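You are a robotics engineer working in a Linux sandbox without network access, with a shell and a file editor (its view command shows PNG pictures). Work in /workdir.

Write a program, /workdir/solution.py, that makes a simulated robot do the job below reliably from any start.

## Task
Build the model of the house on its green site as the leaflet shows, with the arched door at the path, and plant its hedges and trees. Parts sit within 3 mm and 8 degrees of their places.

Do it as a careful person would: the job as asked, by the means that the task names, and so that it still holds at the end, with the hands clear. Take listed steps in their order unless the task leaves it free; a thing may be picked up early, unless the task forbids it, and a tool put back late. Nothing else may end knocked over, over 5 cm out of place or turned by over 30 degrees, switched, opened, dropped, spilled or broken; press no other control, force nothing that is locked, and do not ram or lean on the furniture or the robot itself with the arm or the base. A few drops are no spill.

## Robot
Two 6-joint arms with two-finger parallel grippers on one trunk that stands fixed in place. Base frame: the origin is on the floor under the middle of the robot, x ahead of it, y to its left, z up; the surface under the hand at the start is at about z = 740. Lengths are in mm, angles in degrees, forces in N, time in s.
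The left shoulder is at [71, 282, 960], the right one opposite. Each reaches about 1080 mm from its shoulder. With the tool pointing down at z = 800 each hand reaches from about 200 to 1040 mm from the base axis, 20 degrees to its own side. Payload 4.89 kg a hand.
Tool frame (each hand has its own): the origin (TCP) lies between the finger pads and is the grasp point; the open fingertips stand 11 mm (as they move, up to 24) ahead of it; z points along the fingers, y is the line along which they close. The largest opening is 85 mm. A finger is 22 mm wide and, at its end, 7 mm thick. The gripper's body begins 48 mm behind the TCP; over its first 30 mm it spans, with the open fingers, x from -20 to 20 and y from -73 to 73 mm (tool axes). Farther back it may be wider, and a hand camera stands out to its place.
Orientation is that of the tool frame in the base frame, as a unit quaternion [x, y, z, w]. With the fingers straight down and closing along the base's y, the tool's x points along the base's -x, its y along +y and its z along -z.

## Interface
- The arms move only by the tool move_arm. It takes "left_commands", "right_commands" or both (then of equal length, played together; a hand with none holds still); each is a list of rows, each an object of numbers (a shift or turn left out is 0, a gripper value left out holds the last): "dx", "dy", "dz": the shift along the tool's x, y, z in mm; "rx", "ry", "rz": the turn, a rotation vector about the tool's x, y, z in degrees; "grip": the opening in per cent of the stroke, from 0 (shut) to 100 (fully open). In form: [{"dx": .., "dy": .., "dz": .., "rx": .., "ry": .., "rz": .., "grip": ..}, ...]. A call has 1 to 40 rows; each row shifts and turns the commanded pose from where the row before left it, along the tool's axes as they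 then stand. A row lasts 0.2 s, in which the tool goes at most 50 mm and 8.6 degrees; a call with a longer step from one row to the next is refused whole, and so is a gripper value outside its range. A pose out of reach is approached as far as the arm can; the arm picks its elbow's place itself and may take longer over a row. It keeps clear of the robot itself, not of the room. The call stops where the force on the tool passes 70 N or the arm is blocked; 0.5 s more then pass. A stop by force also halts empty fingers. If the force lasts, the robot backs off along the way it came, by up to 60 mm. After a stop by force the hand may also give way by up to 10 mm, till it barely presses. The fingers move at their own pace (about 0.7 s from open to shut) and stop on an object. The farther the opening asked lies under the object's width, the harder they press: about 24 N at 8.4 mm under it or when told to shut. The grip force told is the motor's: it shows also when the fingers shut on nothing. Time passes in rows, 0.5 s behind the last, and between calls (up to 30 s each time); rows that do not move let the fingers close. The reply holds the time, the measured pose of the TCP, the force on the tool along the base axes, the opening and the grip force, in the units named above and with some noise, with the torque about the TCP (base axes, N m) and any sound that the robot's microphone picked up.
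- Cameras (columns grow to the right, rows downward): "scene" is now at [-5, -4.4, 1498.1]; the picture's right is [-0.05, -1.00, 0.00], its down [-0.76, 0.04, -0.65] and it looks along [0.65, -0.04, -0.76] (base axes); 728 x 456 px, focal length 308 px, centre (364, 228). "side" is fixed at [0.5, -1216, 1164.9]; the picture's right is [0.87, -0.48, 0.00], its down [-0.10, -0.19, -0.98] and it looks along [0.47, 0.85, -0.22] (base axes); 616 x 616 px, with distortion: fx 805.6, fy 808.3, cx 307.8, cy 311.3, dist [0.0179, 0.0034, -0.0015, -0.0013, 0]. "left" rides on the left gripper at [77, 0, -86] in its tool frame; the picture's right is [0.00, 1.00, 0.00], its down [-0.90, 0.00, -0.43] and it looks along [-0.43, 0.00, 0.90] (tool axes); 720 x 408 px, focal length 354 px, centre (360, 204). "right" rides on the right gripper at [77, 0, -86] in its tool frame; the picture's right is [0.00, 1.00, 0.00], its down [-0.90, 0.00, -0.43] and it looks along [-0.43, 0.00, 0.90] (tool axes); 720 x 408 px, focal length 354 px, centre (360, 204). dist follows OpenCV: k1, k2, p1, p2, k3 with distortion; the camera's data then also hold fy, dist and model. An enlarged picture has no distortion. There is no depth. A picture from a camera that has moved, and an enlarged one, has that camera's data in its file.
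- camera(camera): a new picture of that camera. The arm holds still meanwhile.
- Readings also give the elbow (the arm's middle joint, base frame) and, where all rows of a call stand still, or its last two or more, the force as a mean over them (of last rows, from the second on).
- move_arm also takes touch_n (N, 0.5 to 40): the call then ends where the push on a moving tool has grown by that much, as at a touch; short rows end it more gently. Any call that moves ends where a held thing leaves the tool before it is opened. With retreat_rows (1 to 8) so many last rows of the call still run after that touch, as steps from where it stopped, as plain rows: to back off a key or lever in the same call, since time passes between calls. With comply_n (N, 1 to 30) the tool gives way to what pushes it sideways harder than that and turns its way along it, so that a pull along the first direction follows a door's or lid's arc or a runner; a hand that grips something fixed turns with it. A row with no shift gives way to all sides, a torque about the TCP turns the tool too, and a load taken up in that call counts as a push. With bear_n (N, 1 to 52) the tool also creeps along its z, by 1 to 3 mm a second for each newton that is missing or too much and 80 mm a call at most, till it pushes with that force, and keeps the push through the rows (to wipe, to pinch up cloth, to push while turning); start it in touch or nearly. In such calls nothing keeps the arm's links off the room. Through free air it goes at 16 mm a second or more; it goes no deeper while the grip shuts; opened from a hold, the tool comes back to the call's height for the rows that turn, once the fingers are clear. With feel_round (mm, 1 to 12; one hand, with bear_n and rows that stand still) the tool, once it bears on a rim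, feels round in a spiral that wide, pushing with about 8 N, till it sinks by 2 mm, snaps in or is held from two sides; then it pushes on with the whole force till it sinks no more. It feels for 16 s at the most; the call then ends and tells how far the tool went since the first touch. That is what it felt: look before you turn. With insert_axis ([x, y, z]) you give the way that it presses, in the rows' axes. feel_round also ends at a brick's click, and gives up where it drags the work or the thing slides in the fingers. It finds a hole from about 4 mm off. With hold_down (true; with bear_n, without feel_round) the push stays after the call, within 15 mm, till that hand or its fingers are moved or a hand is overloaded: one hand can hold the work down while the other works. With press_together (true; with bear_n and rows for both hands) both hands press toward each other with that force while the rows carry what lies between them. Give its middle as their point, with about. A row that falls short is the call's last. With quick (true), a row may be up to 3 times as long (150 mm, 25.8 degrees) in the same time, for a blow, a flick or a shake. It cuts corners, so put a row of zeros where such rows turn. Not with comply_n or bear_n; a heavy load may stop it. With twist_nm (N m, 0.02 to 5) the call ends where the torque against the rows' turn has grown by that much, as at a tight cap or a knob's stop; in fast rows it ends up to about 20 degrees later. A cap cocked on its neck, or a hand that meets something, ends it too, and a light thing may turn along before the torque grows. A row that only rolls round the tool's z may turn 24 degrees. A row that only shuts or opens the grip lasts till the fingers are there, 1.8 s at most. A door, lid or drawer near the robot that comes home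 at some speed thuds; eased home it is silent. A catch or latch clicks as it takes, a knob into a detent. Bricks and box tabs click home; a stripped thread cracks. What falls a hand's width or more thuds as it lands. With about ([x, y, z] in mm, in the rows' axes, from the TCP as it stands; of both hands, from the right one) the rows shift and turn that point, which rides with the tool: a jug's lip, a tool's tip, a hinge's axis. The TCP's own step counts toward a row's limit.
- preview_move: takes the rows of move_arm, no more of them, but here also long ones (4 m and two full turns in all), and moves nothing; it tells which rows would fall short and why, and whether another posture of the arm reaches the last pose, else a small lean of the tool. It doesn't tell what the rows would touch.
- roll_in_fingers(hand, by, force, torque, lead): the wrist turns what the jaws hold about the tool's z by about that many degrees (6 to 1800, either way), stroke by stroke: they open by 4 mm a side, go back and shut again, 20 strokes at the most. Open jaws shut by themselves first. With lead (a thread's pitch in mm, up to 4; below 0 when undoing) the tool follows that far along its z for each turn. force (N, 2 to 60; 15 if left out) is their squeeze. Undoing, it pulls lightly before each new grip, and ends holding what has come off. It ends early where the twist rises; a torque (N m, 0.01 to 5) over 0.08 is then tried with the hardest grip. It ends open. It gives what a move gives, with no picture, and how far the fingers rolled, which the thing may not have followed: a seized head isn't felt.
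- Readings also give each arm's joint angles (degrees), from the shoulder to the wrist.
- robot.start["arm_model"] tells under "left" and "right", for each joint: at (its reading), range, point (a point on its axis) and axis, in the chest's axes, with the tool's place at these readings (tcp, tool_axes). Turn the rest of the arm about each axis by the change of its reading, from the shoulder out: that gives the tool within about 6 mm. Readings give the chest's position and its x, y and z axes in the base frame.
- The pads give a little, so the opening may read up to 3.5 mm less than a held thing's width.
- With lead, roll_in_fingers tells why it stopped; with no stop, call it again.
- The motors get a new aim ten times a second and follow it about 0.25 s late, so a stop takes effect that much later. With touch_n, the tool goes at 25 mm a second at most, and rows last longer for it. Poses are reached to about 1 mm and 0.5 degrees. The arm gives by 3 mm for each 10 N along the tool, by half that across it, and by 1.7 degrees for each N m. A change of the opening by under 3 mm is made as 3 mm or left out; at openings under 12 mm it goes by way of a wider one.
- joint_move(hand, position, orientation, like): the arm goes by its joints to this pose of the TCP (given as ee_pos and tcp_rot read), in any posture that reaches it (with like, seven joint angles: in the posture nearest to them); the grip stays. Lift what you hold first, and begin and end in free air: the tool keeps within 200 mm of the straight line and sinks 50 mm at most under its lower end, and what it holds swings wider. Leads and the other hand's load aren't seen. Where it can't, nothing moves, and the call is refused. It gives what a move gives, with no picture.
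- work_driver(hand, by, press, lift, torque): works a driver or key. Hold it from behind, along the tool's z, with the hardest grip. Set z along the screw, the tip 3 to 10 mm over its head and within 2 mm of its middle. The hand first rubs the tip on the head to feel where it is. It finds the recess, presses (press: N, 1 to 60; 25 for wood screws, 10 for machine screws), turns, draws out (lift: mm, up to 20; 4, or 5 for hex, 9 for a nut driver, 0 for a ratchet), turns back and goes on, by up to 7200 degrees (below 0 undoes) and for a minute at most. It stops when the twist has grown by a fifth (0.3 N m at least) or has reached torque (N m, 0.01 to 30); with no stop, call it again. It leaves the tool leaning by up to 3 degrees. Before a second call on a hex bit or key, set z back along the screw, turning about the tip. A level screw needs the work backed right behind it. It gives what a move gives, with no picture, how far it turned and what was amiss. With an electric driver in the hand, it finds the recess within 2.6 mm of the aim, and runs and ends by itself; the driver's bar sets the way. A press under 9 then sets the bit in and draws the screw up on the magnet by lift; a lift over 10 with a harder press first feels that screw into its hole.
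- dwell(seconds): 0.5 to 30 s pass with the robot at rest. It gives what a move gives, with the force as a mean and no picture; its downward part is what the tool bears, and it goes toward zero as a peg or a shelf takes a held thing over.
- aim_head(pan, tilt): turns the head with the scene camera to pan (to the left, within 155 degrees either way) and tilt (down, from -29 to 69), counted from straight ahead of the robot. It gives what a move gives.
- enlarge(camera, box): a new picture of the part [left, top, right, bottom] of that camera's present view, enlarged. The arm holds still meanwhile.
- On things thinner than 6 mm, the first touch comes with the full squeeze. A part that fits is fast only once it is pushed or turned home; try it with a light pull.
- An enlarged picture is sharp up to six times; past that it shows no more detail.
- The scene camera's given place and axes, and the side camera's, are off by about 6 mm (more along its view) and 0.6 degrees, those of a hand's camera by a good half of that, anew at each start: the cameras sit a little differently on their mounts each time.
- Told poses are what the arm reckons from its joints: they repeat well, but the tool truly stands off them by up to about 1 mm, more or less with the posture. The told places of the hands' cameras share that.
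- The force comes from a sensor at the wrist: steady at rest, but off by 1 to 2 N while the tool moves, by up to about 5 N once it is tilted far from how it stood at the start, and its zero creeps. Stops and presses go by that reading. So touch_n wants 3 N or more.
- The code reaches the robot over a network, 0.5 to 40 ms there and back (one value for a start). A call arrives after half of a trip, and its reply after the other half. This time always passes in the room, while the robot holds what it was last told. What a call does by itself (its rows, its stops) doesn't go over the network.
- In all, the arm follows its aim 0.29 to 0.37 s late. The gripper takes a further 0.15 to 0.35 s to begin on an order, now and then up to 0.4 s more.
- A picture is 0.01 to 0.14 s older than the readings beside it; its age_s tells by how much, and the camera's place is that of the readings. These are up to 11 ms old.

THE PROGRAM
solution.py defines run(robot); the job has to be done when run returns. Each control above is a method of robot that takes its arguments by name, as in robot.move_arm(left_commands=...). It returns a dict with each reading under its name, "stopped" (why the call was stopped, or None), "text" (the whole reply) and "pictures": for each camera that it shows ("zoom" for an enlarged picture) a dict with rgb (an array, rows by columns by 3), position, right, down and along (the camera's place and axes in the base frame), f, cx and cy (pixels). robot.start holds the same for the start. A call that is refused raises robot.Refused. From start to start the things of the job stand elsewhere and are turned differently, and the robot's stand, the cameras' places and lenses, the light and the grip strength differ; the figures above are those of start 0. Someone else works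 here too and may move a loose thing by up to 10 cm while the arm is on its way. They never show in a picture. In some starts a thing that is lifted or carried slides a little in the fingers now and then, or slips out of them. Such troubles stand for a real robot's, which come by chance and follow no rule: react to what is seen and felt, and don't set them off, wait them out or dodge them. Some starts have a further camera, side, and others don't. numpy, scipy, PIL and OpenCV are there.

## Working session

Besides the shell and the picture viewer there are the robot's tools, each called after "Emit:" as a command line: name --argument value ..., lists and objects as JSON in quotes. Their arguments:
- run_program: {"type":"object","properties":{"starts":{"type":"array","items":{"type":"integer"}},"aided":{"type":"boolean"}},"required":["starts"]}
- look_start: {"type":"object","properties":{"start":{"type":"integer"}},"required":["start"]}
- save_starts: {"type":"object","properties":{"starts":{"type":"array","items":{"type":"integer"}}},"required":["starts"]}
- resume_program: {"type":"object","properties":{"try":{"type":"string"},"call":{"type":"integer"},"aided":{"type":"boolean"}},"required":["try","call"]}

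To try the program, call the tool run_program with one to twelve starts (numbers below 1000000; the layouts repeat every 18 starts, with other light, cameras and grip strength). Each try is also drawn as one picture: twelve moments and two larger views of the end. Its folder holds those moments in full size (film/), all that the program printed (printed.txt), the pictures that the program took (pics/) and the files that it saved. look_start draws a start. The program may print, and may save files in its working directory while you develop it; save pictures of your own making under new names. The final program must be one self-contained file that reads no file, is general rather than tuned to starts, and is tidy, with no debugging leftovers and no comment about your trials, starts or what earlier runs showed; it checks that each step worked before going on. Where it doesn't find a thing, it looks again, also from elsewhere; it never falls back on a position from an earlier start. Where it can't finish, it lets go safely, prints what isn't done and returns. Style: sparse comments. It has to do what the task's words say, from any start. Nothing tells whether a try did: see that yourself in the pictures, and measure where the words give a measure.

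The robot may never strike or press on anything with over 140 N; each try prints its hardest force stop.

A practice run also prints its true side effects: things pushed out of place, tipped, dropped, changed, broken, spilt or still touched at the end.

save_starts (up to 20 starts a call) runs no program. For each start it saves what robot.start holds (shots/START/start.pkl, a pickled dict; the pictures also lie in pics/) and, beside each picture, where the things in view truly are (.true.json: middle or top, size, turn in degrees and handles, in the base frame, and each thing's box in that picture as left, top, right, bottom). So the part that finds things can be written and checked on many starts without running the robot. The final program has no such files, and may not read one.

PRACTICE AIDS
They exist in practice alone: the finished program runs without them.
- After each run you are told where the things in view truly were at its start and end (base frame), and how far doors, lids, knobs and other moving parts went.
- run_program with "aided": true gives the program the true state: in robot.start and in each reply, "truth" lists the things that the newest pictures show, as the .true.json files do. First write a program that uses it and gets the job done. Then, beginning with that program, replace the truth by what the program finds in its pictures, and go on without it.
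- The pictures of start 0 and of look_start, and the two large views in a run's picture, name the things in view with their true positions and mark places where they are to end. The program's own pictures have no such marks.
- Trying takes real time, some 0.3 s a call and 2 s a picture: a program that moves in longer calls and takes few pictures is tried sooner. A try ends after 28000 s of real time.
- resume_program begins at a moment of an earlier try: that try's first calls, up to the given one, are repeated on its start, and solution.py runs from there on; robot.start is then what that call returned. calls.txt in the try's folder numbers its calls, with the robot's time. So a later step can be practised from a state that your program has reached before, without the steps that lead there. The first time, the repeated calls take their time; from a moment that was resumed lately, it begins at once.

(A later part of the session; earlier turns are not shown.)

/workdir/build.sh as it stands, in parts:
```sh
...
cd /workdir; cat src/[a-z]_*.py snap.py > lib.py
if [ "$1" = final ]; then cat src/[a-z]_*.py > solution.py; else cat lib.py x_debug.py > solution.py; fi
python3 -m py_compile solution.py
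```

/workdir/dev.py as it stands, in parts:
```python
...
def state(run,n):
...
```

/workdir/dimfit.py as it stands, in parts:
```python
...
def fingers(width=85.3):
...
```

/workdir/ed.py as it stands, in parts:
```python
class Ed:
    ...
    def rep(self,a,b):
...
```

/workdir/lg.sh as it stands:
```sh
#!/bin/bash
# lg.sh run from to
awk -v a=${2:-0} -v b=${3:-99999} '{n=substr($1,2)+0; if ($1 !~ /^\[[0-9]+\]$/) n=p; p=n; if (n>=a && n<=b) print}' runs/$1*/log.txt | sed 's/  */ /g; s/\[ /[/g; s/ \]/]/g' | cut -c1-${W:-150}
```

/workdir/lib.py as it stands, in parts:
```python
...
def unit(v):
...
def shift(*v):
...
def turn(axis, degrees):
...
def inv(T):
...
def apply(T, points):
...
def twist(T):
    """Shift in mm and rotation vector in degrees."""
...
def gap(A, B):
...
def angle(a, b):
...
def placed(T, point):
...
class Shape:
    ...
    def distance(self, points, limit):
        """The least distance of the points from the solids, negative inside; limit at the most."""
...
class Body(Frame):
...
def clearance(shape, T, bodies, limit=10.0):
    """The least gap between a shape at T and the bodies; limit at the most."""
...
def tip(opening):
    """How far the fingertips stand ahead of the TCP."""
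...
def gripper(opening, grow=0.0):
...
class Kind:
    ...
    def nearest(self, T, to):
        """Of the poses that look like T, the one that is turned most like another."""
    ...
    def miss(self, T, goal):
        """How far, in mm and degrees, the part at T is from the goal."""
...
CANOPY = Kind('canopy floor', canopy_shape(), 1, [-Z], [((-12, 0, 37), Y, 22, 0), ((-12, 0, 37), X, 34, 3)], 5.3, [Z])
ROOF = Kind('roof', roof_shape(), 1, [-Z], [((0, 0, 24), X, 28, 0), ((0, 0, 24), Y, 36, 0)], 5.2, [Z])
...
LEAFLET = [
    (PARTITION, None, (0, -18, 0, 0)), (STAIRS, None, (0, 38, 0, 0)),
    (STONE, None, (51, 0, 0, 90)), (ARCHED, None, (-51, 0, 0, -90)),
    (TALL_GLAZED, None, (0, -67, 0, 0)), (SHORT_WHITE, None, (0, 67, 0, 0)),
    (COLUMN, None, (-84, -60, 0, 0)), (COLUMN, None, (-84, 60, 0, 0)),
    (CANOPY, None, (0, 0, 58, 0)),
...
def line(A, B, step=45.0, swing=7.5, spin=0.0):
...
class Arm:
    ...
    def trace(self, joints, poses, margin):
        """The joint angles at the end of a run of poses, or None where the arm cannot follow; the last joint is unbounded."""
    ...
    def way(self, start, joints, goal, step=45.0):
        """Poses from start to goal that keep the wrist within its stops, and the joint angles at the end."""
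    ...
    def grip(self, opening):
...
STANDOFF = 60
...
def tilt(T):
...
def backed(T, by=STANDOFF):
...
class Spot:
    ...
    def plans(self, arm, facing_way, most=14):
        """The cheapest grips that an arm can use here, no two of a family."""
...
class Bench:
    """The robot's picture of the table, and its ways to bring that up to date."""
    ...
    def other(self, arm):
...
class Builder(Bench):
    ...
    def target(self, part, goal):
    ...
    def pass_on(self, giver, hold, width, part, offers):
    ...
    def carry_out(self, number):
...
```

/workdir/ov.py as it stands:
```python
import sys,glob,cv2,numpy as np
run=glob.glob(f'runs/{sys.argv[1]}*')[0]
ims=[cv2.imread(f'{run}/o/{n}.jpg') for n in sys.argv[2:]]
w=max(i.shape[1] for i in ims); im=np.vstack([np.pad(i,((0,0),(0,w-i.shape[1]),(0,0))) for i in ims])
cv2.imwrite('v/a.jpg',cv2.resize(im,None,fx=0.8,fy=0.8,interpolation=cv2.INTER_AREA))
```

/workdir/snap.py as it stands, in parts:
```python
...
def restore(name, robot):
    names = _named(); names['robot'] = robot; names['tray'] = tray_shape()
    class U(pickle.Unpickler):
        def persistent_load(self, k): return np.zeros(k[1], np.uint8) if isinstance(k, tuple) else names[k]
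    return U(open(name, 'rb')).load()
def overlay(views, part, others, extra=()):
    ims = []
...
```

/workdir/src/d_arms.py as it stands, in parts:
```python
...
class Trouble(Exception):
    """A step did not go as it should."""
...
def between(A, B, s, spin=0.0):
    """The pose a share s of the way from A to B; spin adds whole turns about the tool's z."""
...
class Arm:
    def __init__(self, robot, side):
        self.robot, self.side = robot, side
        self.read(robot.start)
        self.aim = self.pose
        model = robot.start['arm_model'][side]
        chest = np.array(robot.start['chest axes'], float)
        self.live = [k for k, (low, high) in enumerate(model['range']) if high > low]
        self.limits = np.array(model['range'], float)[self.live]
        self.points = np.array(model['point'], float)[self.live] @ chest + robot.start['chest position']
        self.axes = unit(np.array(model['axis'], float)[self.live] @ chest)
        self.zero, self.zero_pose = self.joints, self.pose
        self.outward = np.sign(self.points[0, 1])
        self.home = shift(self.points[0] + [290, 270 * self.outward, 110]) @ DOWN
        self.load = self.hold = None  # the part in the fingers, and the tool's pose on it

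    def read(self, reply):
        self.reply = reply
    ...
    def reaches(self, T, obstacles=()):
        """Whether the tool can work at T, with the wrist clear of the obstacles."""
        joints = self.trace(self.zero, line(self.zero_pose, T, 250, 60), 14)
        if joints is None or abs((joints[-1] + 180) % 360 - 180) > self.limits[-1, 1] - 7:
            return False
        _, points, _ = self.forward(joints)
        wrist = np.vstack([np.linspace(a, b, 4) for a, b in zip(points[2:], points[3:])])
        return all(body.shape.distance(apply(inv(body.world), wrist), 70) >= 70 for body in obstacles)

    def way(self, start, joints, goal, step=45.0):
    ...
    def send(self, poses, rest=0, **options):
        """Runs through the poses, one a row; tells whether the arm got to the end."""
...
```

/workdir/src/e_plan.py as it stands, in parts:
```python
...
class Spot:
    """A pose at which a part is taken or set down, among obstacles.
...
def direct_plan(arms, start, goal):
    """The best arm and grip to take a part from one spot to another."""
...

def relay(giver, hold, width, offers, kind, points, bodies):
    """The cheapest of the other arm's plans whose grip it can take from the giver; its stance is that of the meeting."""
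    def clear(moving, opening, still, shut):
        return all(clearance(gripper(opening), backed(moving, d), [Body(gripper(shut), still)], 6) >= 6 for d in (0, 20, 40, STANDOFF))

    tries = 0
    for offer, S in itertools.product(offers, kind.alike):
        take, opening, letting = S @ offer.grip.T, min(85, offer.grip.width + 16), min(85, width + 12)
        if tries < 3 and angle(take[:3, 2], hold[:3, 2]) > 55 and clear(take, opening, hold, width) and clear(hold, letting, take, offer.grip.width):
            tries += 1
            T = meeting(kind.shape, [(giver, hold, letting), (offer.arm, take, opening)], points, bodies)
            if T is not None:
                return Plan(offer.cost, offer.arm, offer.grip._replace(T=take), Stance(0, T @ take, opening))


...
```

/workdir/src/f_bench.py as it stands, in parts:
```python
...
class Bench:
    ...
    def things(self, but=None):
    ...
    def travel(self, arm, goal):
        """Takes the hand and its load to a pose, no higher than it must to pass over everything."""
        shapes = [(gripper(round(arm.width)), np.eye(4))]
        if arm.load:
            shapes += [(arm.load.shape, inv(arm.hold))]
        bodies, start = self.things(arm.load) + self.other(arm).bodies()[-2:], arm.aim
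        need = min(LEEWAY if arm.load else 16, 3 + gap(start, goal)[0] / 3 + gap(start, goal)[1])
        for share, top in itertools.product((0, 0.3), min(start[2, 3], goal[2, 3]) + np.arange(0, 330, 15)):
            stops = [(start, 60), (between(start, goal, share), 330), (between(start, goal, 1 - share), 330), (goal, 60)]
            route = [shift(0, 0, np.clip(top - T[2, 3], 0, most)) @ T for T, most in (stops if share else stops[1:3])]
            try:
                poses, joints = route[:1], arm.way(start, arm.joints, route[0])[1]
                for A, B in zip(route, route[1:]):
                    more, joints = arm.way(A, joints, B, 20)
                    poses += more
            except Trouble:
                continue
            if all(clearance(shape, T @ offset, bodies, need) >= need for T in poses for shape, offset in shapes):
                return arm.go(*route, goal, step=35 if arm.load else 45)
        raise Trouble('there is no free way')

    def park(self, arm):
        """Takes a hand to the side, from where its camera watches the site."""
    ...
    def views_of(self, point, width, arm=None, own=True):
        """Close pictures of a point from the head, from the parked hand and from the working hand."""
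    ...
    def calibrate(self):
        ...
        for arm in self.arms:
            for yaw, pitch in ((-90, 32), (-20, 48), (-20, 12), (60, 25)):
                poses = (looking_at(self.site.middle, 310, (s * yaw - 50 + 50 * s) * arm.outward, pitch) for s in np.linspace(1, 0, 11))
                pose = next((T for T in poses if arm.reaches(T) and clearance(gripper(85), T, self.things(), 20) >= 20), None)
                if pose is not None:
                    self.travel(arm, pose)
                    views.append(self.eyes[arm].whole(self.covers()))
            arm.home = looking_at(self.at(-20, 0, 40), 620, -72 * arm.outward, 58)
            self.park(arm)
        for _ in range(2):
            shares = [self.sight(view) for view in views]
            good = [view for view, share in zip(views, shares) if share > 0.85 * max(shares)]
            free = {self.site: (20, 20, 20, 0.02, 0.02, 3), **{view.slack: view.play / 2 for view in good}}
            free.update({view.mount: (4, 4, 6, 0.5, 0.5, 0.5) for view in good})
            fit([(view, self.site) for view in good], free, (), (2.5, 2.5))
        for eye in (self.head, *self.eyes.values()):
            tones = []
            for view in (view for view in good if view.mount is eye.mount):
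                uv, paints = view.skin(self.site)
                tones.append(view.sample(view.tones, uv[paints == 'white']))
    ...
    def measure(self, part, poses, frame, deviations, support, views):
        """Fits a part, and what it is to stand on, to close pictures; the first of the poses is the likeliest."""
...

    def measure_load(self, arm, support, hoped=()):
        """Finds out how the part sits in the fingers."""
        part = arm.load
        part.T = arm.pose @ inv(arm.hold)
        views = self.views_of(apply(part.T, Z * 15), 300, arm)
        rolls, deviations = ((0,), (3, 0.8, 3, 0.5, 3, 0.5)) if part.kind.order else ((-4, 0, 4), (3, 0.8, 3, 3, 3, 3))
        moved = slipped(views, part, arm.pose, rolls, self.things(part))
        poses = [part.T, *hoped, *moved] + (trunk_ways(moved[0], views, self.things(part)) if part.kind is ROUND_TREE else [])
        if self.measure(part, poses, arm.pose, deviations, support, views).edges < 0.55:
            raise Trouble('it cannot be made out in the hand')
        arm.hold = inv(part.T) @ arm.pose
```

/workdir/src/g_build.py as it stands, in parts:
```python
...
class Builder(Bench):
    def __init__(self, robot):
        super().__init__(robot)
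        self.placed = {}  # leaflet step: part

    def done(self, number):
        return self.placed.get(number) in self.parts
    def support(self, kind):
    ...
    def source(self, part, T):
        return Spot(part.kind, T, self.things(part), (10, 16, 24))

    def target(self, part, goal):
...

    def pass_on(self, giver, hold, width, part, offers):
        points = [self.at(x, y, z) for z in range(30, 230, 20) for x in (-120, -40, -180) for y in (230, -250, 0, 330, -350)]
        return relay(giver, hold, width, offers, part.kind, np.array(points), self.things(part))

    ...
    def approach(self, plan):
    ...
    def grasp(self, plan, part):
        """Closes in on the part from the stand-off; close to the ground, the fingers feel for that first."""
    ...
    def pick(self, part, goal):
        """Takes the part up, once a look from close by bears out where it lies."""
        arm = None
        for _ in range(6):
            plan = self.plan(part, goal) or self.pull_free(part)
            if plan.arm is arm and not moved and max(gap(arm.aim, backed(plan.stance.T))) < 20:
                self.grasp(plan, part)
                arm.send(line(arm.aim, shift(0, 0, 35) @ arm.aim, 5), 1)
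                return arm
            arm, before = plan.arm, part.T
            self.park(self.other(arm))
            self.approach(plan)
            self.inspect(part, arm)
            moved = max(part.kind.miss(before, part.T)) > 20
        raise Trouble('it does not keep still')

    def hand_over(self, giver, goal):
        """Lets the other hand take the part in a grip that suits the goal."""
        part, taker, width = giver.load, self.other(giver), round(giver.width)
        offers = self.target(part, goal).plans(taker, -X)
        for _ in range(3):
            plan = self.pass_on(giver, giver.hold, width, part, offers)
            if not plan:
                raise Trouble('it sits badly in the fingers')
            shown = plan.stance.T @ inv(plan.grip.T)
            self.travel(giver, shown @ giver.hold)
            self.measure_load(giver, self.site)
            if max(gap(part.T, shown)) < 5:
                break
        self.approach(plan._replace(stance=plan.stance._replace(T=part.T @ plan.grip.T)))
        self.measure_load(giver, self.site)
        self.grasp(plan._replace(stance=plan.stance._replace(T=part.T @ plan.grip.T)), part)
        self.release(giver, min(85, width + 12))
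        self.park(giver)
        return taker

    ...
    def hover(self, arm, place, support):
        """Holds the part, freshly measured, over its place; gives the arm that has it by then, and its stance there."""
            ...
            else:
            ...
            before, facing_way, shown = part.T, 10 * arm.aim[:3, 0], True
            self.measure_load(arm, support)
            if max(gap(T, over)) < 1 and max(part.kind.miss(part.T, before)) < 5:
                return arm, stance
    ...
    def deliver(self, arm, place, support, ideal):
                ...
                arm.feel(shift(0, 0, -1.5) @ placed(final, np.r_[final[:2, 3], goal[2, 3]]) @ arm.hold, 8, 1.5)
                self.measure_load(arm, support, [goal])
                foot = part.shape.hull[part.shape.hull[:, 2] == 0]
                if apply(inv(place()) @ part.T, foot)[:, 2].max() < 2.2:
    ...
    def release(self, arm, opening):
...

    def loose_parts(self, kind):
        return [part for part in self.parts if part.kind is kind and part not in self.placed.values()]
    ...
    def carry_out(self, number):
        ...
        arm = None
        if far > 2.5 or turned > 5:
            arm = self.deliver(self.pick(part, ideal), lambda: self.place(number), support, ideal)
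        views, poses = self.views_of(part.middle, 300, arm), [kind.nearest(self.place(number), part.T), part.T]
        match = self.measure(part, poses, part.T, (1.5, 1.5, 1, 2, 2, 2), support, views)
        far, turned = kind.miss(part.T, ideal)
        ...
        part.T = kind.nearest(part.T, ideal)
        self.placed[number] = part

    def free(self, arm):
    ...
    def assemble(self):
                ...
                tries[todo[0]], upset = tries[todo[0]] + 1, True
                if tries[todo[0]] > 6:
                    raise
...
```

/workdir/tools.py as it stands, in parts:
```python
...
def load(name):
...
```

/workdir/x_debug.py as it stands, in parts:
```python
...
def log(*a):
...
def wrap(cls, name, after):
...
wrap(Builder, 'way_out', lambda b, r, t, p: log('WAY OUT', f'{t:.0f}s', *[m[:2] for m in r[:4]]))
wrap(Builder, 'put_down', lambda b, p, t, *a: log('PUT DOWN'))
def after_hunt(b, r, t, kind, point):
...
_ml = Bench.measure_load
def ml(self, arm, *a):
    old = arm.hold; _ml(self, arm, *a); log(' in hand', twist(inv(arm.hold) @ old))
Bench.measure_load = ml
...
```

View /workdir/v/a.jpg

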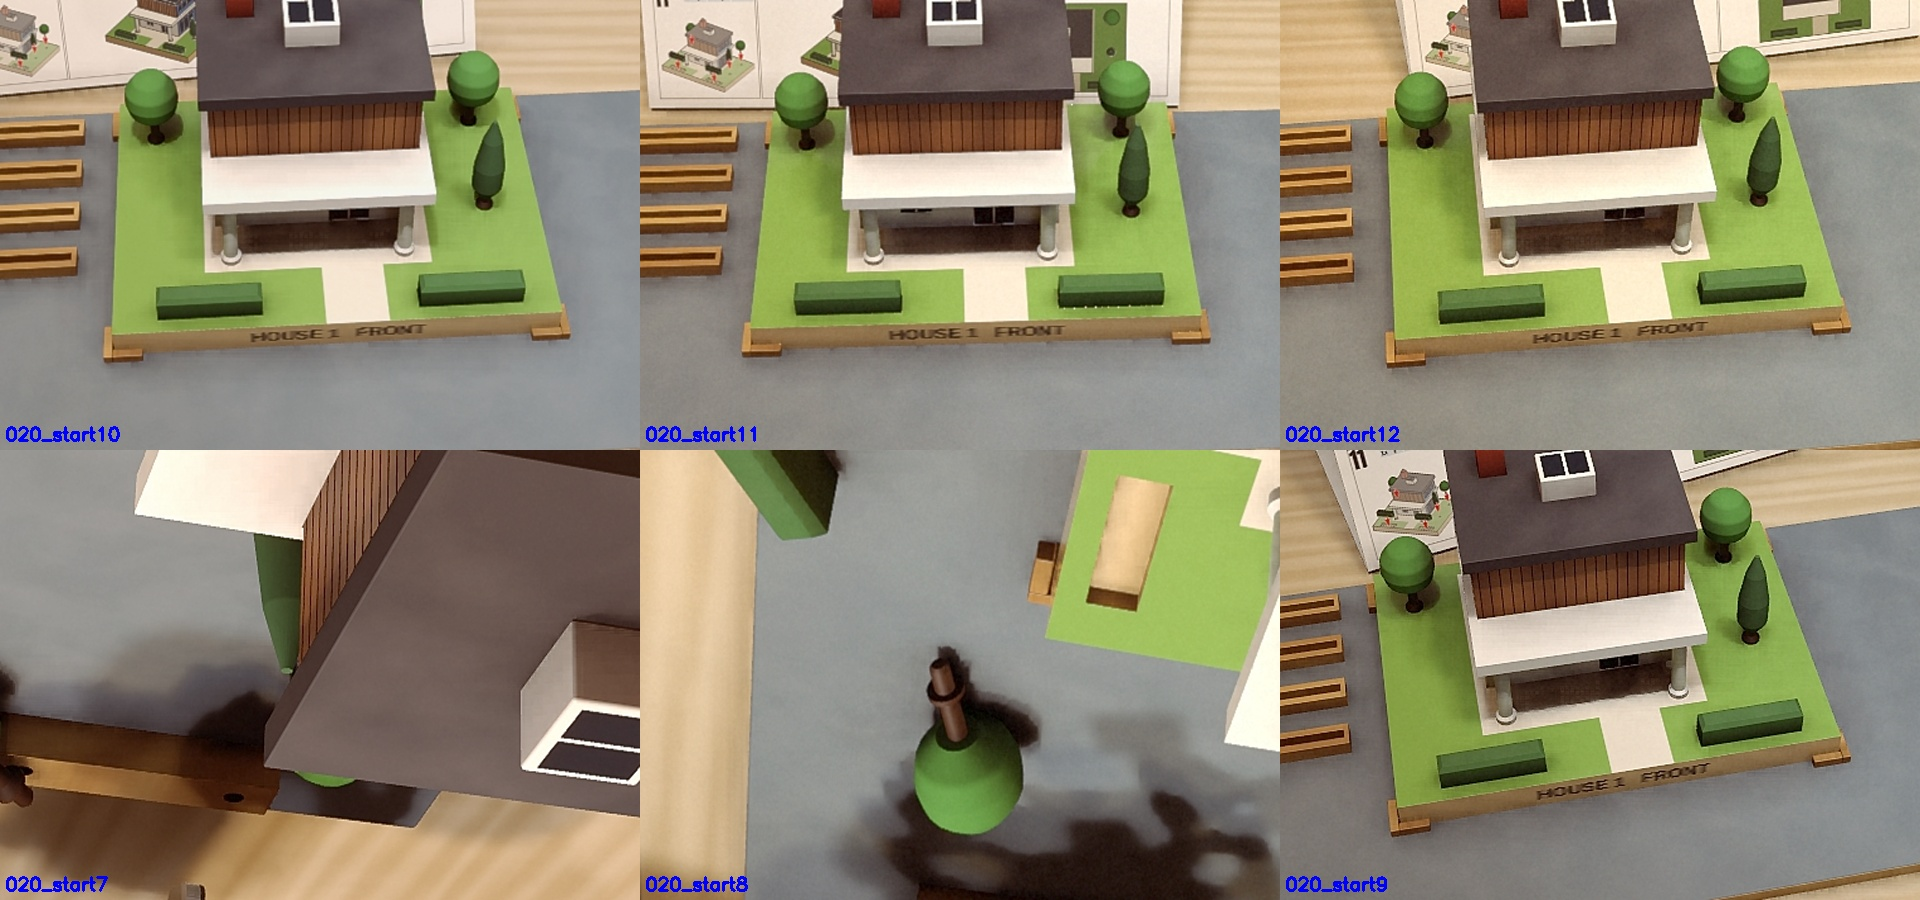

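```bash
cd /workdir && cat > t.py <<'E'
from dev import *
import lib
b=state('020_start7',537)
_ho=Builder.hand_over
def ho(self,giver,goal):
    part,taker=giver.load,self.other(giver)
    offers=self.target(part,goal).plans(taker,-X)
    print(giver.width,len(offers),[(round(o.cost,1),apply(o.grip.T,Z*tip(39)),round(angle(o.grip.T[:3,2],-Z))) for o in offers])
    print(twist(giver.hold))
    for w in (38,39): print(w,bool(self.pass_on(giver,giver.hold,w,part,offers)))
    def gaps(moving, opening, still, shut): return min(clearance(gripper(opening), backed(moving, d), [Body(gripper(shut), still)], 12) for d in (0, 20, 40, STANDOFF))
    for w in (38,39):
      for o in offers[:6]:
        r=[(round(min(gaps(S@o.grip.T,55,giver.hold,w),gaps(giver.hold,w+12,S@o.grip.T,39)),1),round(angle((S@o.grip.T)[:3,2],giver.hold[:3,2]))) for S in part.kind.alike]
        print(w,sorted(r)[::-1][:4])
    raise SystemExit
Builder.hand_over=ho
b.carry_out(16)
E
python3 t.py;  W=170 ./lg.sh 020_start8 540 569; W=170 ./lg.sh 020_start8 722 738;  W=170 ./lg.sh 020_start10 555 559
```

```text
38.5 9 [(np.float64(9.7), array([ 3.62,  0.  , 39.48]), 15), (np.float64(12.6), array([ 7.  ,  0.  , 40.88]), 30), (np.float64(13.3), array([ 0.,  0., 46.]), 0), (np.float64(14.3), array([-3.62,  0.  , 39.48]), 15), (np.float64(14.7), array([-7.  ,  0.  , 40.88]), 30), (np.float64(17.6), array([ 9.9,  0. , 43.1]), 45), (np.float64(19.7), array([-9.9,  0. , 43.1]), 45), (np.float64(24.7), array([12.12,  0.  , 46.  ]), 60), (np.float64(26.7), array([-12.12,   0.  ,  46.  ]), 60)]
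[-8.82  0.   53.    0.   90.    0.  ]
38 False
39 True
38 [(np.float64(2.1), 90), (np.float64(2.1), 90), (np.float64(-2.7), 86), (np.float64(-2.7), 86)]
38 [(np.float64(-2.0), 90), (np.float64(-2.0), 90), (np.float64(-3.3), 120), (np.float64(-3.5), 119)]
38 [(np.float64(5.7), 90), (np.float64(5.7), 90), (np.float64(-1.0), 90), (np.float64(-1.0), 90)]
38 [(np.float64(2.1), 90), (np.float64(2.1), 90), (np.float64(-2.7), 86), (np.float64(-2.7), 86)]
38 [(np.float64(-2.0), 90), (np.float64(-2.0), 90), (np.float64(-3.3), 120), (np.float64(-3.4), 60)]
38 [(np.float64(-3.3), 135), (np.float64(-3.4), 133), (np.float64(-3.4), 133), (np.float64(-4.0), 128)]
39 [(np.float64(2.6), 90), (np.float64(2.6), 90), (np.float64(-2.2), 86), (np.float64(-2.2), 86)]
39 [(np.float64(-1.6), 90), (np.float64(-1.6), 90), (np.float64(-3.1), 83), (np.float64(-3.1), 83)]
39 [(np.float64(6.1), 90), (np.float64(6.1), 90), (np.float64(-0.5), 90), (np.float64(-0.5), 90)]
39 [(np.float64(2.6), 90), (np.float64(2.6), 90), (np.float64(-2.2), 86), (np.float64(-2.2), 86)]
39 [(np.float64(-1.6), 90), (np.float64(-1.6), 90), (np.float64(-3.1), 83), (np.float64(-3.1), 83)]
39 [(np.float64(-3.2), 135), (np.float64(-3.5), 133), (np.float64(-3.5), 133), (np.float64(-3.5), 128)]
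[540] send r 21 miss [0.3 0.2 -2.] [-0.1 0.1 0.] F [0.7 0.9 0.] T [-9 7 -5] w 22.1 
[543] measure 0.78/0.59 3 [-43.5 -121.3 24.1 0.5 0. 44.6] 
[543] in hand [-1.3 -1. -0.8 -0.3 -0.3 0.6]
[544] send r 7 10 miss [0.5 -0.2 -0.5] [-0.1 0.2 0.1] F [0.7 0.7 -0.3] T [-6 7 -4] w 22.1 
[545] send r 7 7 miss [0.8 -0.2 -0.2] [-0.1 0.2 0.1] F [-0.4 1.8 0.2] T [-6 -7 -6] w 22.1 
[546] send r 2 8 miss [0.6 -0. 1.6] [-0.1 0.2 0.1] F [-0.8 0.7 3.9] T [-7 1 -4] w 22.1 
[549] measure 0.69/0.37 3 [-36. -113.1 -4.1 9.6 -22.5 43.7] 
[549] in hand [9.1 0.4 -3. 0.1 -24.1 0.4]
[550] send r 8 miss [0.1 -0.9 -0.3] [-0.1 0.2 0.1] F [-0.1 0.7 -1.] T [-4 -7 -5] w 22.1 
[551] send r 30 miss [-0.3 -0.5 -0.5] [0. 0.1 -0.1] F [1.1 0.7 0.2] T [-10 13 -4] w 22.1 
[554] measure 0.87/0.59 3 [-48.2 -110.5 47.9 15. 20.3 -74.7] 
[554] in hand [-8.5 0.4 6.4 -0.1 23.4 0.6]
[555] send r 26 miss [0.2 0.2 0.4] [0.2 -0. -0.3] F [0.2 0.1 -0.8] T [1 -3 -1] w 22.1 
[558] measure 0.78/0.54 3 [-45.8 -123.6 24.8 -0.1 0.5 29.3] 
[558] in hand [1.4 -1. 0.2 0.2 0.6 0.4]
[559] send r 7 10 miss [-0.4 -0.8 0.] [-0.2 0.1 0.] F [0.7 0.5 -0.8] T [-1 3 1] w 22.1 
[560] send r 7 7 miss [-0.2 -0.6 0.2] [0. 0.1 0.] F [0.2 3.1 0.7] T [15 -4 -3] w 22.1 
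[561] send r 2 8 miss [-0.1 -0.7 1.5] [0. 0.1 0.] F [-0.8 2.5 4.3] T [18 -4 -2] w 22.1 
[564] measure 0.50/0.44 3 [-45.9 -122.6 -10.8 -0.2 0.5 29.3] 
[564] TROUBLE it cannot be made out in the hand
[565] send r 17 miss [-0.1 -0.9 0.2] [-0.2 0.1 -0.] F [0. 0.1 -0.1] T [1 -3 -2] w 22.1 
[566] send r 34 4 miss [0.6 -0.1 66.9] [-0. -0.1 -0.] F [0.4 0.6 0.3] T [-2 -5 -5] w 22.1 STOP the force on the tool changed by as much as was asked; the 
[567] grip 38 38.4 [0.1 0.4 -0.4] 
[568] send r 8 miss [-0.7 -0.4 -0.1] [0. 0. 0.] F [-0.3 1.3 -1.7] T [-13 -13 -10] w 38.4 
[568] PUT DOWN
[569] send r 10 20 miss [-0.5 0.4 -0.5] [0. 0. 0.] F [-0.1 -0.4 -1.] T [10 -9 -5] w 38.4 
[722] measure 0.93/0.70 3 [-44.9 -121.7 -10.7 -0. 0.2 45.1] 
[722] DONE 15 [0.5 0.2]
[722] STEP 16 round tree
[722] plan 2s left 12.3 [3.6 0. 39.5] w39 stance 1.0 t16 o49
[723] send r 10 miss [-1.2 0.6 0.7] [-0. -0.2 0.2] F [0.8 3.3 -1.] T [-30 4 -11] w 30.8 
[724] grip 85 85.2 [0.7 3.1 -1.] 
[725] send l 21 miss [-0.4 -0.3 -1.1] [0.2 -0. 0.] F [0.1 0.2 1.6] T [6 3 2] w 85.2 
[727] inspect 1s [-74.4 -415.4 -17.8 -0.5 -0.2 -0.] 
[727] plan 2s left 12.1 [3.6 0. 39.5] w39 stance 0.8 t15 o49
[728] grip 49 49.2 [-0.3 0. 1.6] 
[729] send l 3 miss [0.6 0.6 0.1] [0.1 0.2 -0.] F [-0.1 -0.2 1.1] T [8 0 3] w 49.2 
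[730] send l 16 6 miss [0.4 -0.1 -0.7] [-0.3 0.1 -0.] F [0.1 -0.3 1.2] T [11 3 3] w 49.2 
[731] send l 1 miss [0.4 -0.1 -0.6] [-0.3 0.1 -0.] F [-0.1 -0.1 1.3] T [8 0 3] w 49.2 
[732] grip 0 38.9 [0.1 -0.1 1.3] 
[733] send l 7 miss [0.5 -0.3 -0.5] [-0.3 0.1 -0.] F [0.2 -0.3 0.8] T [9 6 2] w 38.9 
[733] TROUBLE there is no free way
[734] send l 10 miss [0.3 0.1 -1.7] [-0.2 0.1 0.] F [-0.3 -0.2 1.3] T [10 -4 6] w 38.9 
[735] send l 35 4 miss [0.6 -0.4 72.8] [-0.2 -0. 0.] F [0.4 -0.7 2.2] T [3 1 3] w 38.9 STOP the force on the tool changed by as much as was asked; the 
[736] grip 55 54.8 [0. -0.1 1.3] 
[737] send l 8 miss [-0.5 0.5 0.2] [-0. 0. -0.] F [0. -0.1 0.8] T [6 0 3] w 54.8 
[737] PUT DOWN
[738] send l 11 20 miss [-0.6 0.6 -0.1] [-0. 0. -0.] F [-0.3 0. 0.9] T [7 -4 3] w 54.8 
[555] measure 0.95/0.56 3 [34.9 113.1 -11.5 1.2 1.9 -60.4] 
[555] DONE 16 [0.7 2.2]
[555] STEP 17 round tree
[555] plan 1s right 32.0 [4.9 0. 48.1] w39 stance 14.2 t52 o63
[556] grip 85 85.2 [2.5 0.7 -1.8] 
[557] send r 29 miss [36.5 671. 124.9] [-99.9 -52.6 2.8] F [2.5 0.3 -2.1] T [-22 2 -27] w 85.2 STOP None[44.6 72.9 15.2 63.4 148. 118.5]
[557] TROUBLE stopped on the way
[558] send r 20 miss [-2.5 1. 0.6] [-0.2 -0.2 -0.3] F [0.4 1.8 0.2] T [-23 9 -1] w 85.2 
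```

```bash
cd /workdir && python3 ov.py 020_start8 549 564 602
```

```text
(no output)
```

View /workdir/v/a.jpg

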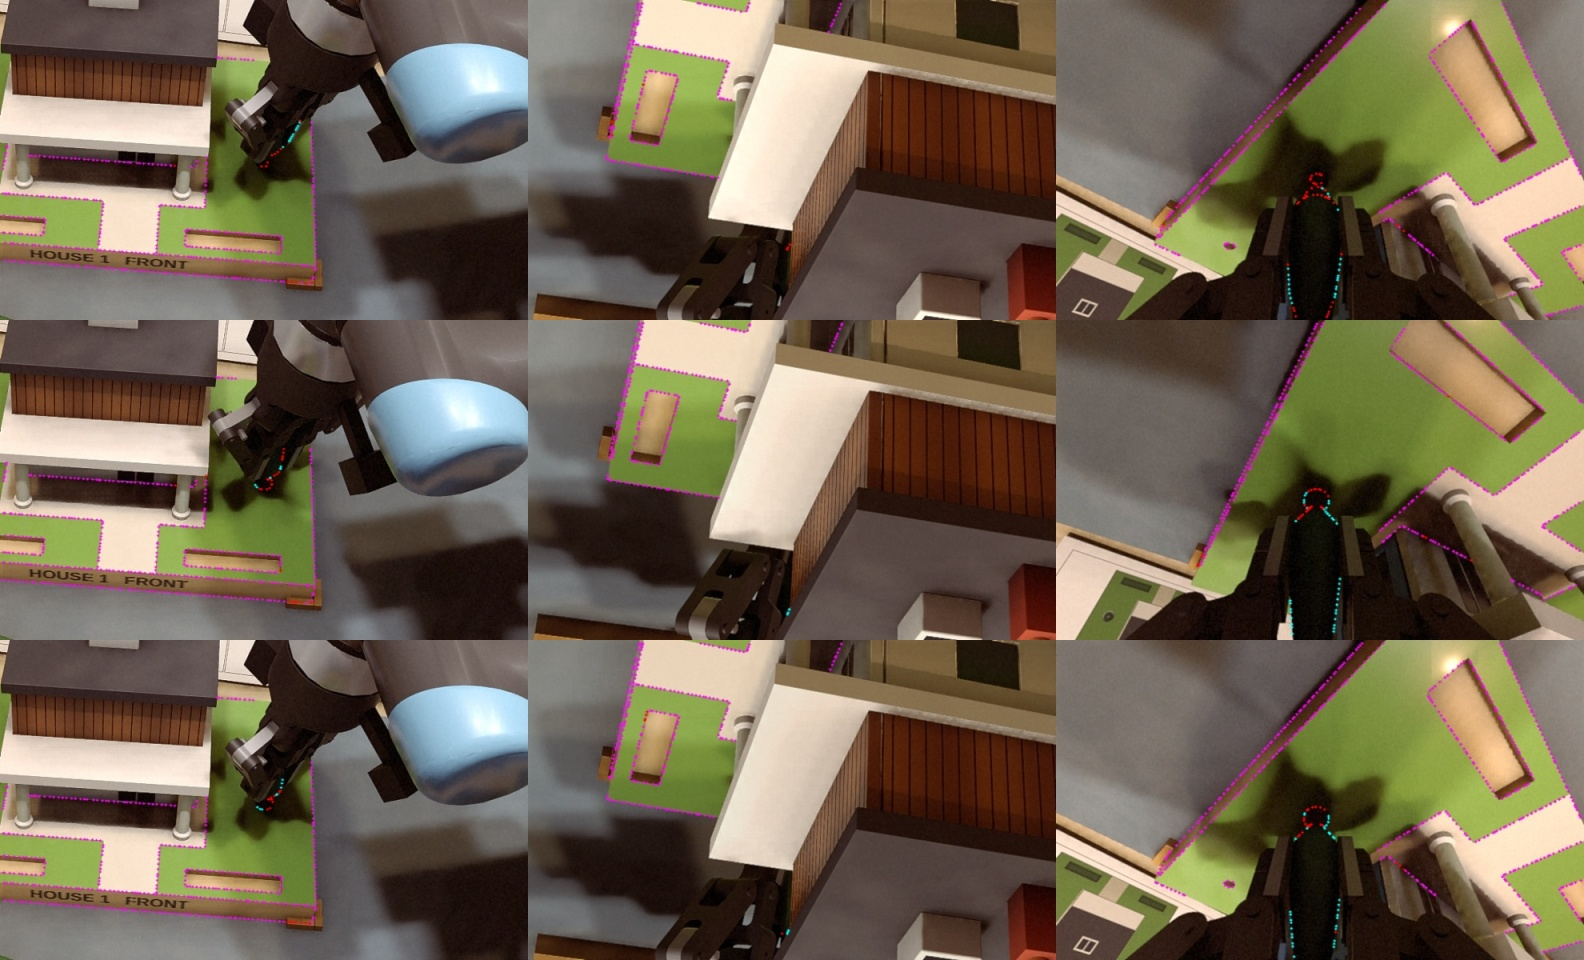

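```bash
cd /workdir && cat > t.py <<'E'
from dev import *
import lib
b=state('020_start10',555)
R=b.robot.R
print(R[557]['text'][:700]); print(R[556]['right_joint angles'],R[556]['right_ee_pos'],R[557]['right_ee_pos'],R[556]['left_ee_pos']); print(b.arms[1].limits)
_go=Arm.go
def go(self,*goals,step=45):
    j=self.joints; s=self.aim
    for g in goals:
        ps,_=self.way(s,j,g,step); s=g
        for p in ps:
            j=self.trace(j,[p],-50); print(p[:3,3],round(tilt(p)),j)
    raise SystemExit
Arm.go=go
b.carry_out(17)
E
python3 t.py | cut -c1-700; cat > t.py <<'E'
from dev import *
import lib
b=state('020_start8',722)
_tr=Bench.travel
def tr(self,arm,goal):
    try: return _tr(self,arm,goal)
    except Trouble:
        print(arm.side,twist(arm.aim),twist(goal),arm.joints, self.other(arm).pose[:3,3])
        for z in range(0,330,30):
            print(z,arm.trace(arm.joints,line(arm.aim,shift(0,0,z)@arm.aim),6))
        raise SystemExit
Bench.travel=tr
b.carry_out(16)
E
python3 t.py
```

```text
clock: 944.3
left_ee_pos: [557.9, 333.4, 1114.6]
left_tcp_rot: [0.563, 0.777, -0.164, 0.228]
left_force: [-2.3, -1.4, 0.0]
left_wrist_torque: [0.16, -0.26, 0.23]
left_gripper_width: 85.2
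left_finger_force: 0.1
left_joint angles: [-21.7, -6.6, 0.0, 105.4, 96.6, 57.4, -94.2]
left_elbow: [17.1, 395.0, 1381.9]
right_ee_pos: [704.5, 116.3, 940.2]
right_tcp_rot: [0.431, 0.745, -0.254, 0.441]
right_force: [2.5, 0.3, -2.1]
right_wrist_torque: [-0.22, 0.02, -0.27]
right_gripper_width: 85.2
right_finger_force: 0.1
right_joint angles: [44.6, 72.9, 0.0, 15.2, 63.4, 148.0, 118.5]
right_elbow: [344.1, -130.0, 1085.0]
right hand out of reach, approached as far as the arm can: row 3 (row 3: the arm would me
[44.6, 75.1, 0.0, 24.0, 74.4, 148.1, 118.7] [704.4, 115.8, 848.6] [704.5, 116.3, 940.2] [557.9, 333.4, 1114.6]
[[-170.  170.]
 [ -95.  112.]
 [   2.  164.]
 [ -66.  273.]
 [-170.  170.]
 [-175.  175.]]
[703.96 116.29 887.74] 61 [ 44.65  73.45  21.7   70.46 147.93 118.41]
[703.96 116.29 926.5 ] 61 [ 44.65  72.72  17.52  65.54 147.93 118.41]
[703.96 116.29 965.26] 61 [ 44.65  73.89   9.46  58.66 147.93 118.4 ]
[701.71  74.35 965.26] 54 [ 41.74  58.12  39.48  82.58 142.65 109.39]
[699.47  32.42 965.26] 47 [ 38.34  49.64  54.    96.05 136.64 102.06]
[697.23  -9.52 965.26] 40 [ 34.42  43.03  64.36 105.43 130.05  95.85]
[694.98 -51.46 965.26] 33 [ 29.96  37.41  72.51 112.06 123.01  90.32]
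[692.74 -93.39 965.26] 26 [ 24.94  32.6   78.99 116.44 115.65  85.12]
[ 690.49 -135.33  965.26] 19 [ 19.42  28.55  84.04 118.81 108.11  80.  ]
[ 688.25 -177.26  965.26] 12 [ 13.47  25.33  87.74 119.28 100.57  74.77]
[ 686.   -219.2   965.26] 6 [  7.24  23.01  90.1  117.89  93.25  69.28]
[ 683.76 -261.14  965.26] 4 [  0.9   21.69  91.12 114.69  86.44  63.43]
[ 681.52 -303.07  965.26] 10 [ -5.35  21.45  90.75 109.74  80.4   57.22]
[ 679.27 -345.01  965.26] 17 [-11.33  22.33  88.97 103.18  75.35  50.69]
[ 677.03 -386.95  965.26] 24 [-16.9   24.36  85.78  95.22  71.43  44.01]
[ 674.78 -428.88  965.26] 31 [-21.98  27.51  81.17  86.13  68.69  37.38]
[ 672.54 -470.82  965.26] 38 [-26.53  31.75  75.15  76.18  67.08  31.03]
[ 670.29 -512.75  965.26] 45 [-30.57  37.02  67.67  65.57  66.45  25.16]
[ 668.05 -554.69  965.26] 52 [-34.14  43.33  58.55  54.34  66.65  19.93]
[ 668.05 -554.69  927.76] 52 [-34.14  44.75  61.67  58.89  66.65  19.93]
[ 668.05 -554.69  890.26] 52 [-34.14  46.55  64.18  63.19  66.65  19.93]
[ 668.05 -554.69  852.76] 52 [-34.14  48.71  66.1   67.27  66.65  19.93]
[ 668.05 -554.69  815.26] 52 [-34.14  51.18  67.47  71.11  66.65  19.93]
left [ 624.74 -362.87  851.59  101.74  132.6   -13.82] [734.12 164.09 859.6  102.   132.99 -13.42] [ 44.1  73.   20.4 107.   81.8 -29.8] [ 555.6 -344.5 1106.5]
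0 [ 44.27  72.89  20.47 106.78  82.12 -29.78]
30 [ 44.27  72.58  16.71 102.71  82.12 -29.78]
60 [ 44.27  73.57  10.31  97.3   82.12 -29.78]
90 None
120 None
150 None
180 None
210 None
240 None
270 None
300 None
```

```bash
cd /workdir && python3 - <<'E'
from ed import Ed
with Ed('src/d_arms.py') as e:
    e.rep('''        self.points = np.array(model['point']''','''        self.limits[2, 0] += 14  # an elbow that is nearly straight leaves no room to lift
        self.points = np.array(model['point']''')
    e.rep('''        self.load = self.hold = None  # the part in the fingers, and the tool's pose on it
''','''        self.load = self.hold = None  # the part in the fingers, and the tool's pose on it
        self.beside = []  # the other hand where it is parked
''')
    e.rep('''        return all(body.shape.distance(apply(inv(body.world), wrist), 70) >= 70 for body in obstacles)
''','''        if any(body.shape.distance(apply(inv(body.world), wrist), 70) < 70 for body in (*obstacles, *self.beside)):
            return False
        return clearance(gripper(85), T, self.beside, 40) >= 40
''')
with Ed('src/e_plan.py') as e:
    e.rep("def relay(giver, hold, width, offers, kind, points, bodies):","def relay(giver, hold, width, offers, kind, points, bodies, spare):")
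    e.rep("[Body(gripper(shut), still)], 6) >= 6 for d","[Body(gripper(shut), still)], spare) >= spare for d")
with Ed('src/f_bench.py') as e:
    e.rep('''            self.park(arm)
        for _ in range(2):
            shares''','''            self.park(arm)
            self.other(arm).beside = [Body(gripper(85), arm.home)]
        for _ in range(2):
            shares''')
    e.rep('''        for share, top in itertools.product((0, 0.3), min(start[2, 3], goal[2, 3]) + np.arange(0, 330, 15)):
            stops = [(start, 60), (between(start, goal, share), 330), (between(start, goal, 1 - share), 330), (goal, 60)]
            route = [shift(0, 0, np.clip(top - T[2, 3], 0, most)) @ T for T, most in (stops if share else stops[1:3])]
''','''        detours = [[between(start, goal, share) for share in (0.3, 0.7)]]
        detours += [[shift(unit((arm.points[0] - T[:3, 3]) * (1, 1, 0)) * 150) @ T for T in (start, goal)]]
        routes = [[(start, 330), (goal, 330)]] + [[(start, 60), (A, 330), (B, 330), (goal, 60)] for A, B in detours]
        for stops, top in itertools.product(routes, min(start[2, 3], goal[2, 3]) + np.arange(0, 330, 15)):
            route = [shift(0, 0, np.clip(top - T[2, 3], 0, most)) @ T for T, most in stops]
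''')
    e.rep('''        """Finds out how the part sits in the fingers."""''','''        """Finds out how the part sits in the fingers; tells whether the pictures show that clearly enough."""''')
    e.rep('''    def measure_load(self, arm, support, hoped=()):''','''    def measure_load(self, arm, support, hoped=(), bar=0.55):''')
    e.rep('''        if self.measure(part, poses, arm.pose, deviations, support, views).edges < 0.55:
            raise Trouble('it cannot be made out in the hand')
        arm.hold = inv(part.T) @ arm.pose
''','''        clear = self.measure(part, poses, arm.pose, deviations, support, views).edges > bar
        if clear:
            arm.hold = inv(part.T) @ arm.pose
        part.T = arm.pose @ inv(arm.hold)
        return clear

    def check_load(self, arm, support):
        if not self.measure_load(arm, support):
            raise Trouble('it cannot be made out in the hand')
''')
with Ed('src/g_build.py') as e:
    e.rep('''        self.placed = {}  # leaflet step: part
''','''        self.placed = {}  # leaflet step: part
        self.tried = []  # the arms and holds that were used in vain on the present step
''')
    e.rep('''        return Spot(part.kind, T, self.things(part), (10, 16, 24))
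''','''        def stale(arm, hold, width, T):
            return 2 * sum(arm is other and max(gap(hold, old)) < 20 for other, old in self.tried) ** 2
        return Spot(part.kind, T, self.things(part), (10, 16, 24), stale)
''')
    e.rep("def pass_on(self, giver, hold, width, part, offers):","def pass_on(self, giver, hold, width, part, offers, spare=5.5):")
    e.rep("np.array(points), self.things(part))","np.array(points), self.things(part), spare)")
    e.rep("plan = self.pass_on(giver, giver.hold, width, part, offers)","plan = self.pass_on(giver, giver.hold, width, part, offers) or self.pass_on(giver, giver.hold, width, part, offers, 3.5)")
    e.rep('''                self.grasp(plan, part)
                arm.send(line(arm.aim, shift(0, 0, 35)''','''                self.tried.append((arm, plan.grip.T))
                self.grasp(plan, part)
                arm.send(line(arm.aim, shift(0, 0, 35)''')
    e.rep('''            self.measure_load(giver, self.site)
            if max''','''            self.check_load(giver, self.site)
            if max''')
    e.rep('''        self.measure_load(giver, self.site)
        self.grasp''','''        self.check_load(giver, self.site)
        self.grasp''')
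    e.rep('''            self.measure_load(arm, support)
            if max(gap(T, over))''','''            self.check_load(arm, support)
            if max(gap(T, over))''')
    e.rep('''                self.measure_load(arm, support, [goal])
''','''                self.measure_load(arm, support, [goal], 0.8)
''')
    e.rep('''    def loose_parts(self, kind):''','''    def askew(self, number, views):
        """How far the middle of a wall that may lean in its groove is from its place."""
        part = self.placed[number]
        place = part.kind.nearest(self.place(number), part.T)
        poses = [place @ turn(X, lean) for lean in (0, -6, 6)]
        self.measure(part, poses, place, (1, 0.5, 0.5, 4, 1, 1), self.support(LEAFLET[number][1]), views)
        return part.kind.miss(part.T, self.place(number))[0]

    def straighten(self, number):
        part = self.placed[number]
        place = part.kind.nearest(self.place(number), part.T)
        plan = direct_plan(self.arms, self.source(part, part.T), self.target(part, place))
        if not plan:
            raise Trouble('a leaning wall is out of reach')
        self.approach(plan)
        self.grasp(plan, part)
        plan.arm.send(line(plan.arm.aim, place @ plan.arm.hold, 2, 1.5), 2, touch_n=14)
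        self.release(plan.arm, plan.grip.width + 8)

    def true_up(self, cover):
        """Stands up the walls under a floor or roof that were pushed aslant as their neighbours went in."""
        walls = [n for n, step in enumerate(LEAFLET[:cover]) if step[0].foot and step[1] is LEAFLET[cover][1]]
        for tolerance in (1.5, 1.5, 2, 2.5):
            for arm in self.arms:
                self.park(arm)
            views = self.views_of(self.place(cover)[:3, 3] - 25 * Z, 320)
            far, worst = max((self.askew(number, views), number) for number in walls)
            if far < tolerance:
                return
            self.straighten(worst)
        raise Trouble('a wall under it keeps leaning')

    def loose_parts(self, kind):''')
    e.rep('''        if far > 2.5 or turned > 5:
''','''        if far > 2.5 or turned > 5:
            if kind in (CANOPY, ROOF):
                self.true_up(number)
''')
    e.rep('''        self.placed[number] = part
''','''        self.placed[number], self.tried = part, []
''')
    e.rep("if tries[todo[0]] > 6:","if tries[todo[0]] > 8:")
with Ed('x_debug.py') as e:
    e.rep("old = arm.hold; _ml(self, arm, *a); log(' in hand', twist(inv(arm.hold) @ old))","old = arm.hold; r = _ml(self, arm, *a); log(' in hand', twist(inv(arm.hold) @ old), '' if r else 'UNCLEAR'); return r")
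    e.rep("wrap(Builder, 'put_down'","wrap(Builder, 'askew', lambda b, r, t, n, v: log(' askew', n, round(r, 1)))\nwrap(Builder, 'straighten', lambda b, r, t, n: log('STRAIGHTEN', n))\nwrap(Builder, 'put_down'")
with Ed('snap.py') as e:
    e.rep("    return U(open(name, 'rb')).load()\n","""    b = U(open(name, 'rb')).load(); b.__dict__.setdefault('tried', [])
    for a in b.arms:
        if not hasattr(a, 'beside'): a.beside = [Body(gripper(85), b.other(a).home)]; a.limits[2, 0] += 14
    return b
""")
E
./build.sh; cat > t.py <<'E'
from dev import *
from t4 import show
for run,n,cover in (('020_start7',400,13),('020_start7',434,13),('020_start8',226,8),('018_start6',226,8)):
    pass
import re
for run in ('020_start7','020_start8','020_start9','020_start10','020_start11','020_start12','018_start2','018_start3','018_start5'):
    L=open(f'runs/{run}/log.txt').read()
    for step,cover in ((5,8),(12,13)):
        n=int(re.findall(rf'\[(\d+)\] DONE {step} ',L)[-1])
        b=state(run,n); b.robot.n=n-3
        R=b.robot.R
        side=[k for k in R[n]['pictures']][0]; arm=b.arms[side=='right']
        views=b.views_of(b.placed[step].middle,300,arm)[:2]
        walls=[m for m,s in enumerate(LEAFLET[:cover]) if s[0].foot and s[1] is LEAFLET[cover][1]]
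        print(run,n,[(m,round(float(b.askew(m,views)),1)) for m in walls],[(t['name'][:6],t['tilt']) for t in R[n]['truth'] if 'wall' in t['name'] and t['tilt']])
E
python3 t.py
```

```text
020_start7 226 [(0, 0.2), (2, 0.6), (3, 0.1), (4, 0.4), (5, 0.3)] []
020_start7 434 [(9, 2.7), (10, 0.3), (11, 0.2), (12, 0.3)] [('long s', 7), ('tall g', 1)]
020_start8 224 [(0, 0.9), (2, 0.5), (3, 0.4), (4, 1.6), (5, 0.7)] []
020_start8 474 [(9, 0.3), (10, 0.5), (11, 0.2), (12, 0.3)] [('short ', 1), ('tall g', 1)]
020_start9 224 [(0, 0.4), (2, 0.7), (3, 0.4), (4, 0.4), (5, 1.1)] []
020_start9 432 [(9, 0.3), (10, 0.4), (11, 1.6), (12, 1.0)] []
020_start10 224 [(0, 0.4), (2, 0.8), (3, 0.3), (4, 1.0), (5, 0.7)] []
020_start10 432 [(9, 0.3), (10, 0.5), (11, 2.0), (12, 0.4)] []
020_start11 269 [(0, 0.7), (2, 0.5), (3, 0.2), (4, 0.5), (5, 0.5)] []
020_start11 480 [(9, 0.3), (10, 0.3), (11, 1.6), (12, 0.7)] []
020_start12 224 [(0, 0.3), (2, 0.6), (3, 0.4), (4, 0.6), (5, 0.5)] []
020_start12 432 [(9, 0.2), (10, 0.1), (11, 1.0), (12, 0.3)] []
018_start2 224 [(0, 0.5), (2, 0.5), (3, 0.3), (4, 0.9), (5, 0.5)] []
018_start2 451 [(9, 0.4), (10, 0.5), (11, 0.9), (12, 0.4)] [('short ', 1), ('tall g', 1)]
018_start3 226 [(0, 0.6), (2, 0.8), (3, 0.2), (4, 0.7), (5, 0.7)] []
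018_start3 467 [(9, 0.3), (10, 0.7), (11, 1.8), (12, 0.1)] []
018_start5 228 [(0, 0.4), (2, 0.4), (3, 0.3), (4, 0.3), (5, 0.5)] []
018_start5 514 [(9, 0.1), (10, 0.5), (11, 0.7), (12, 0.5)] []
```

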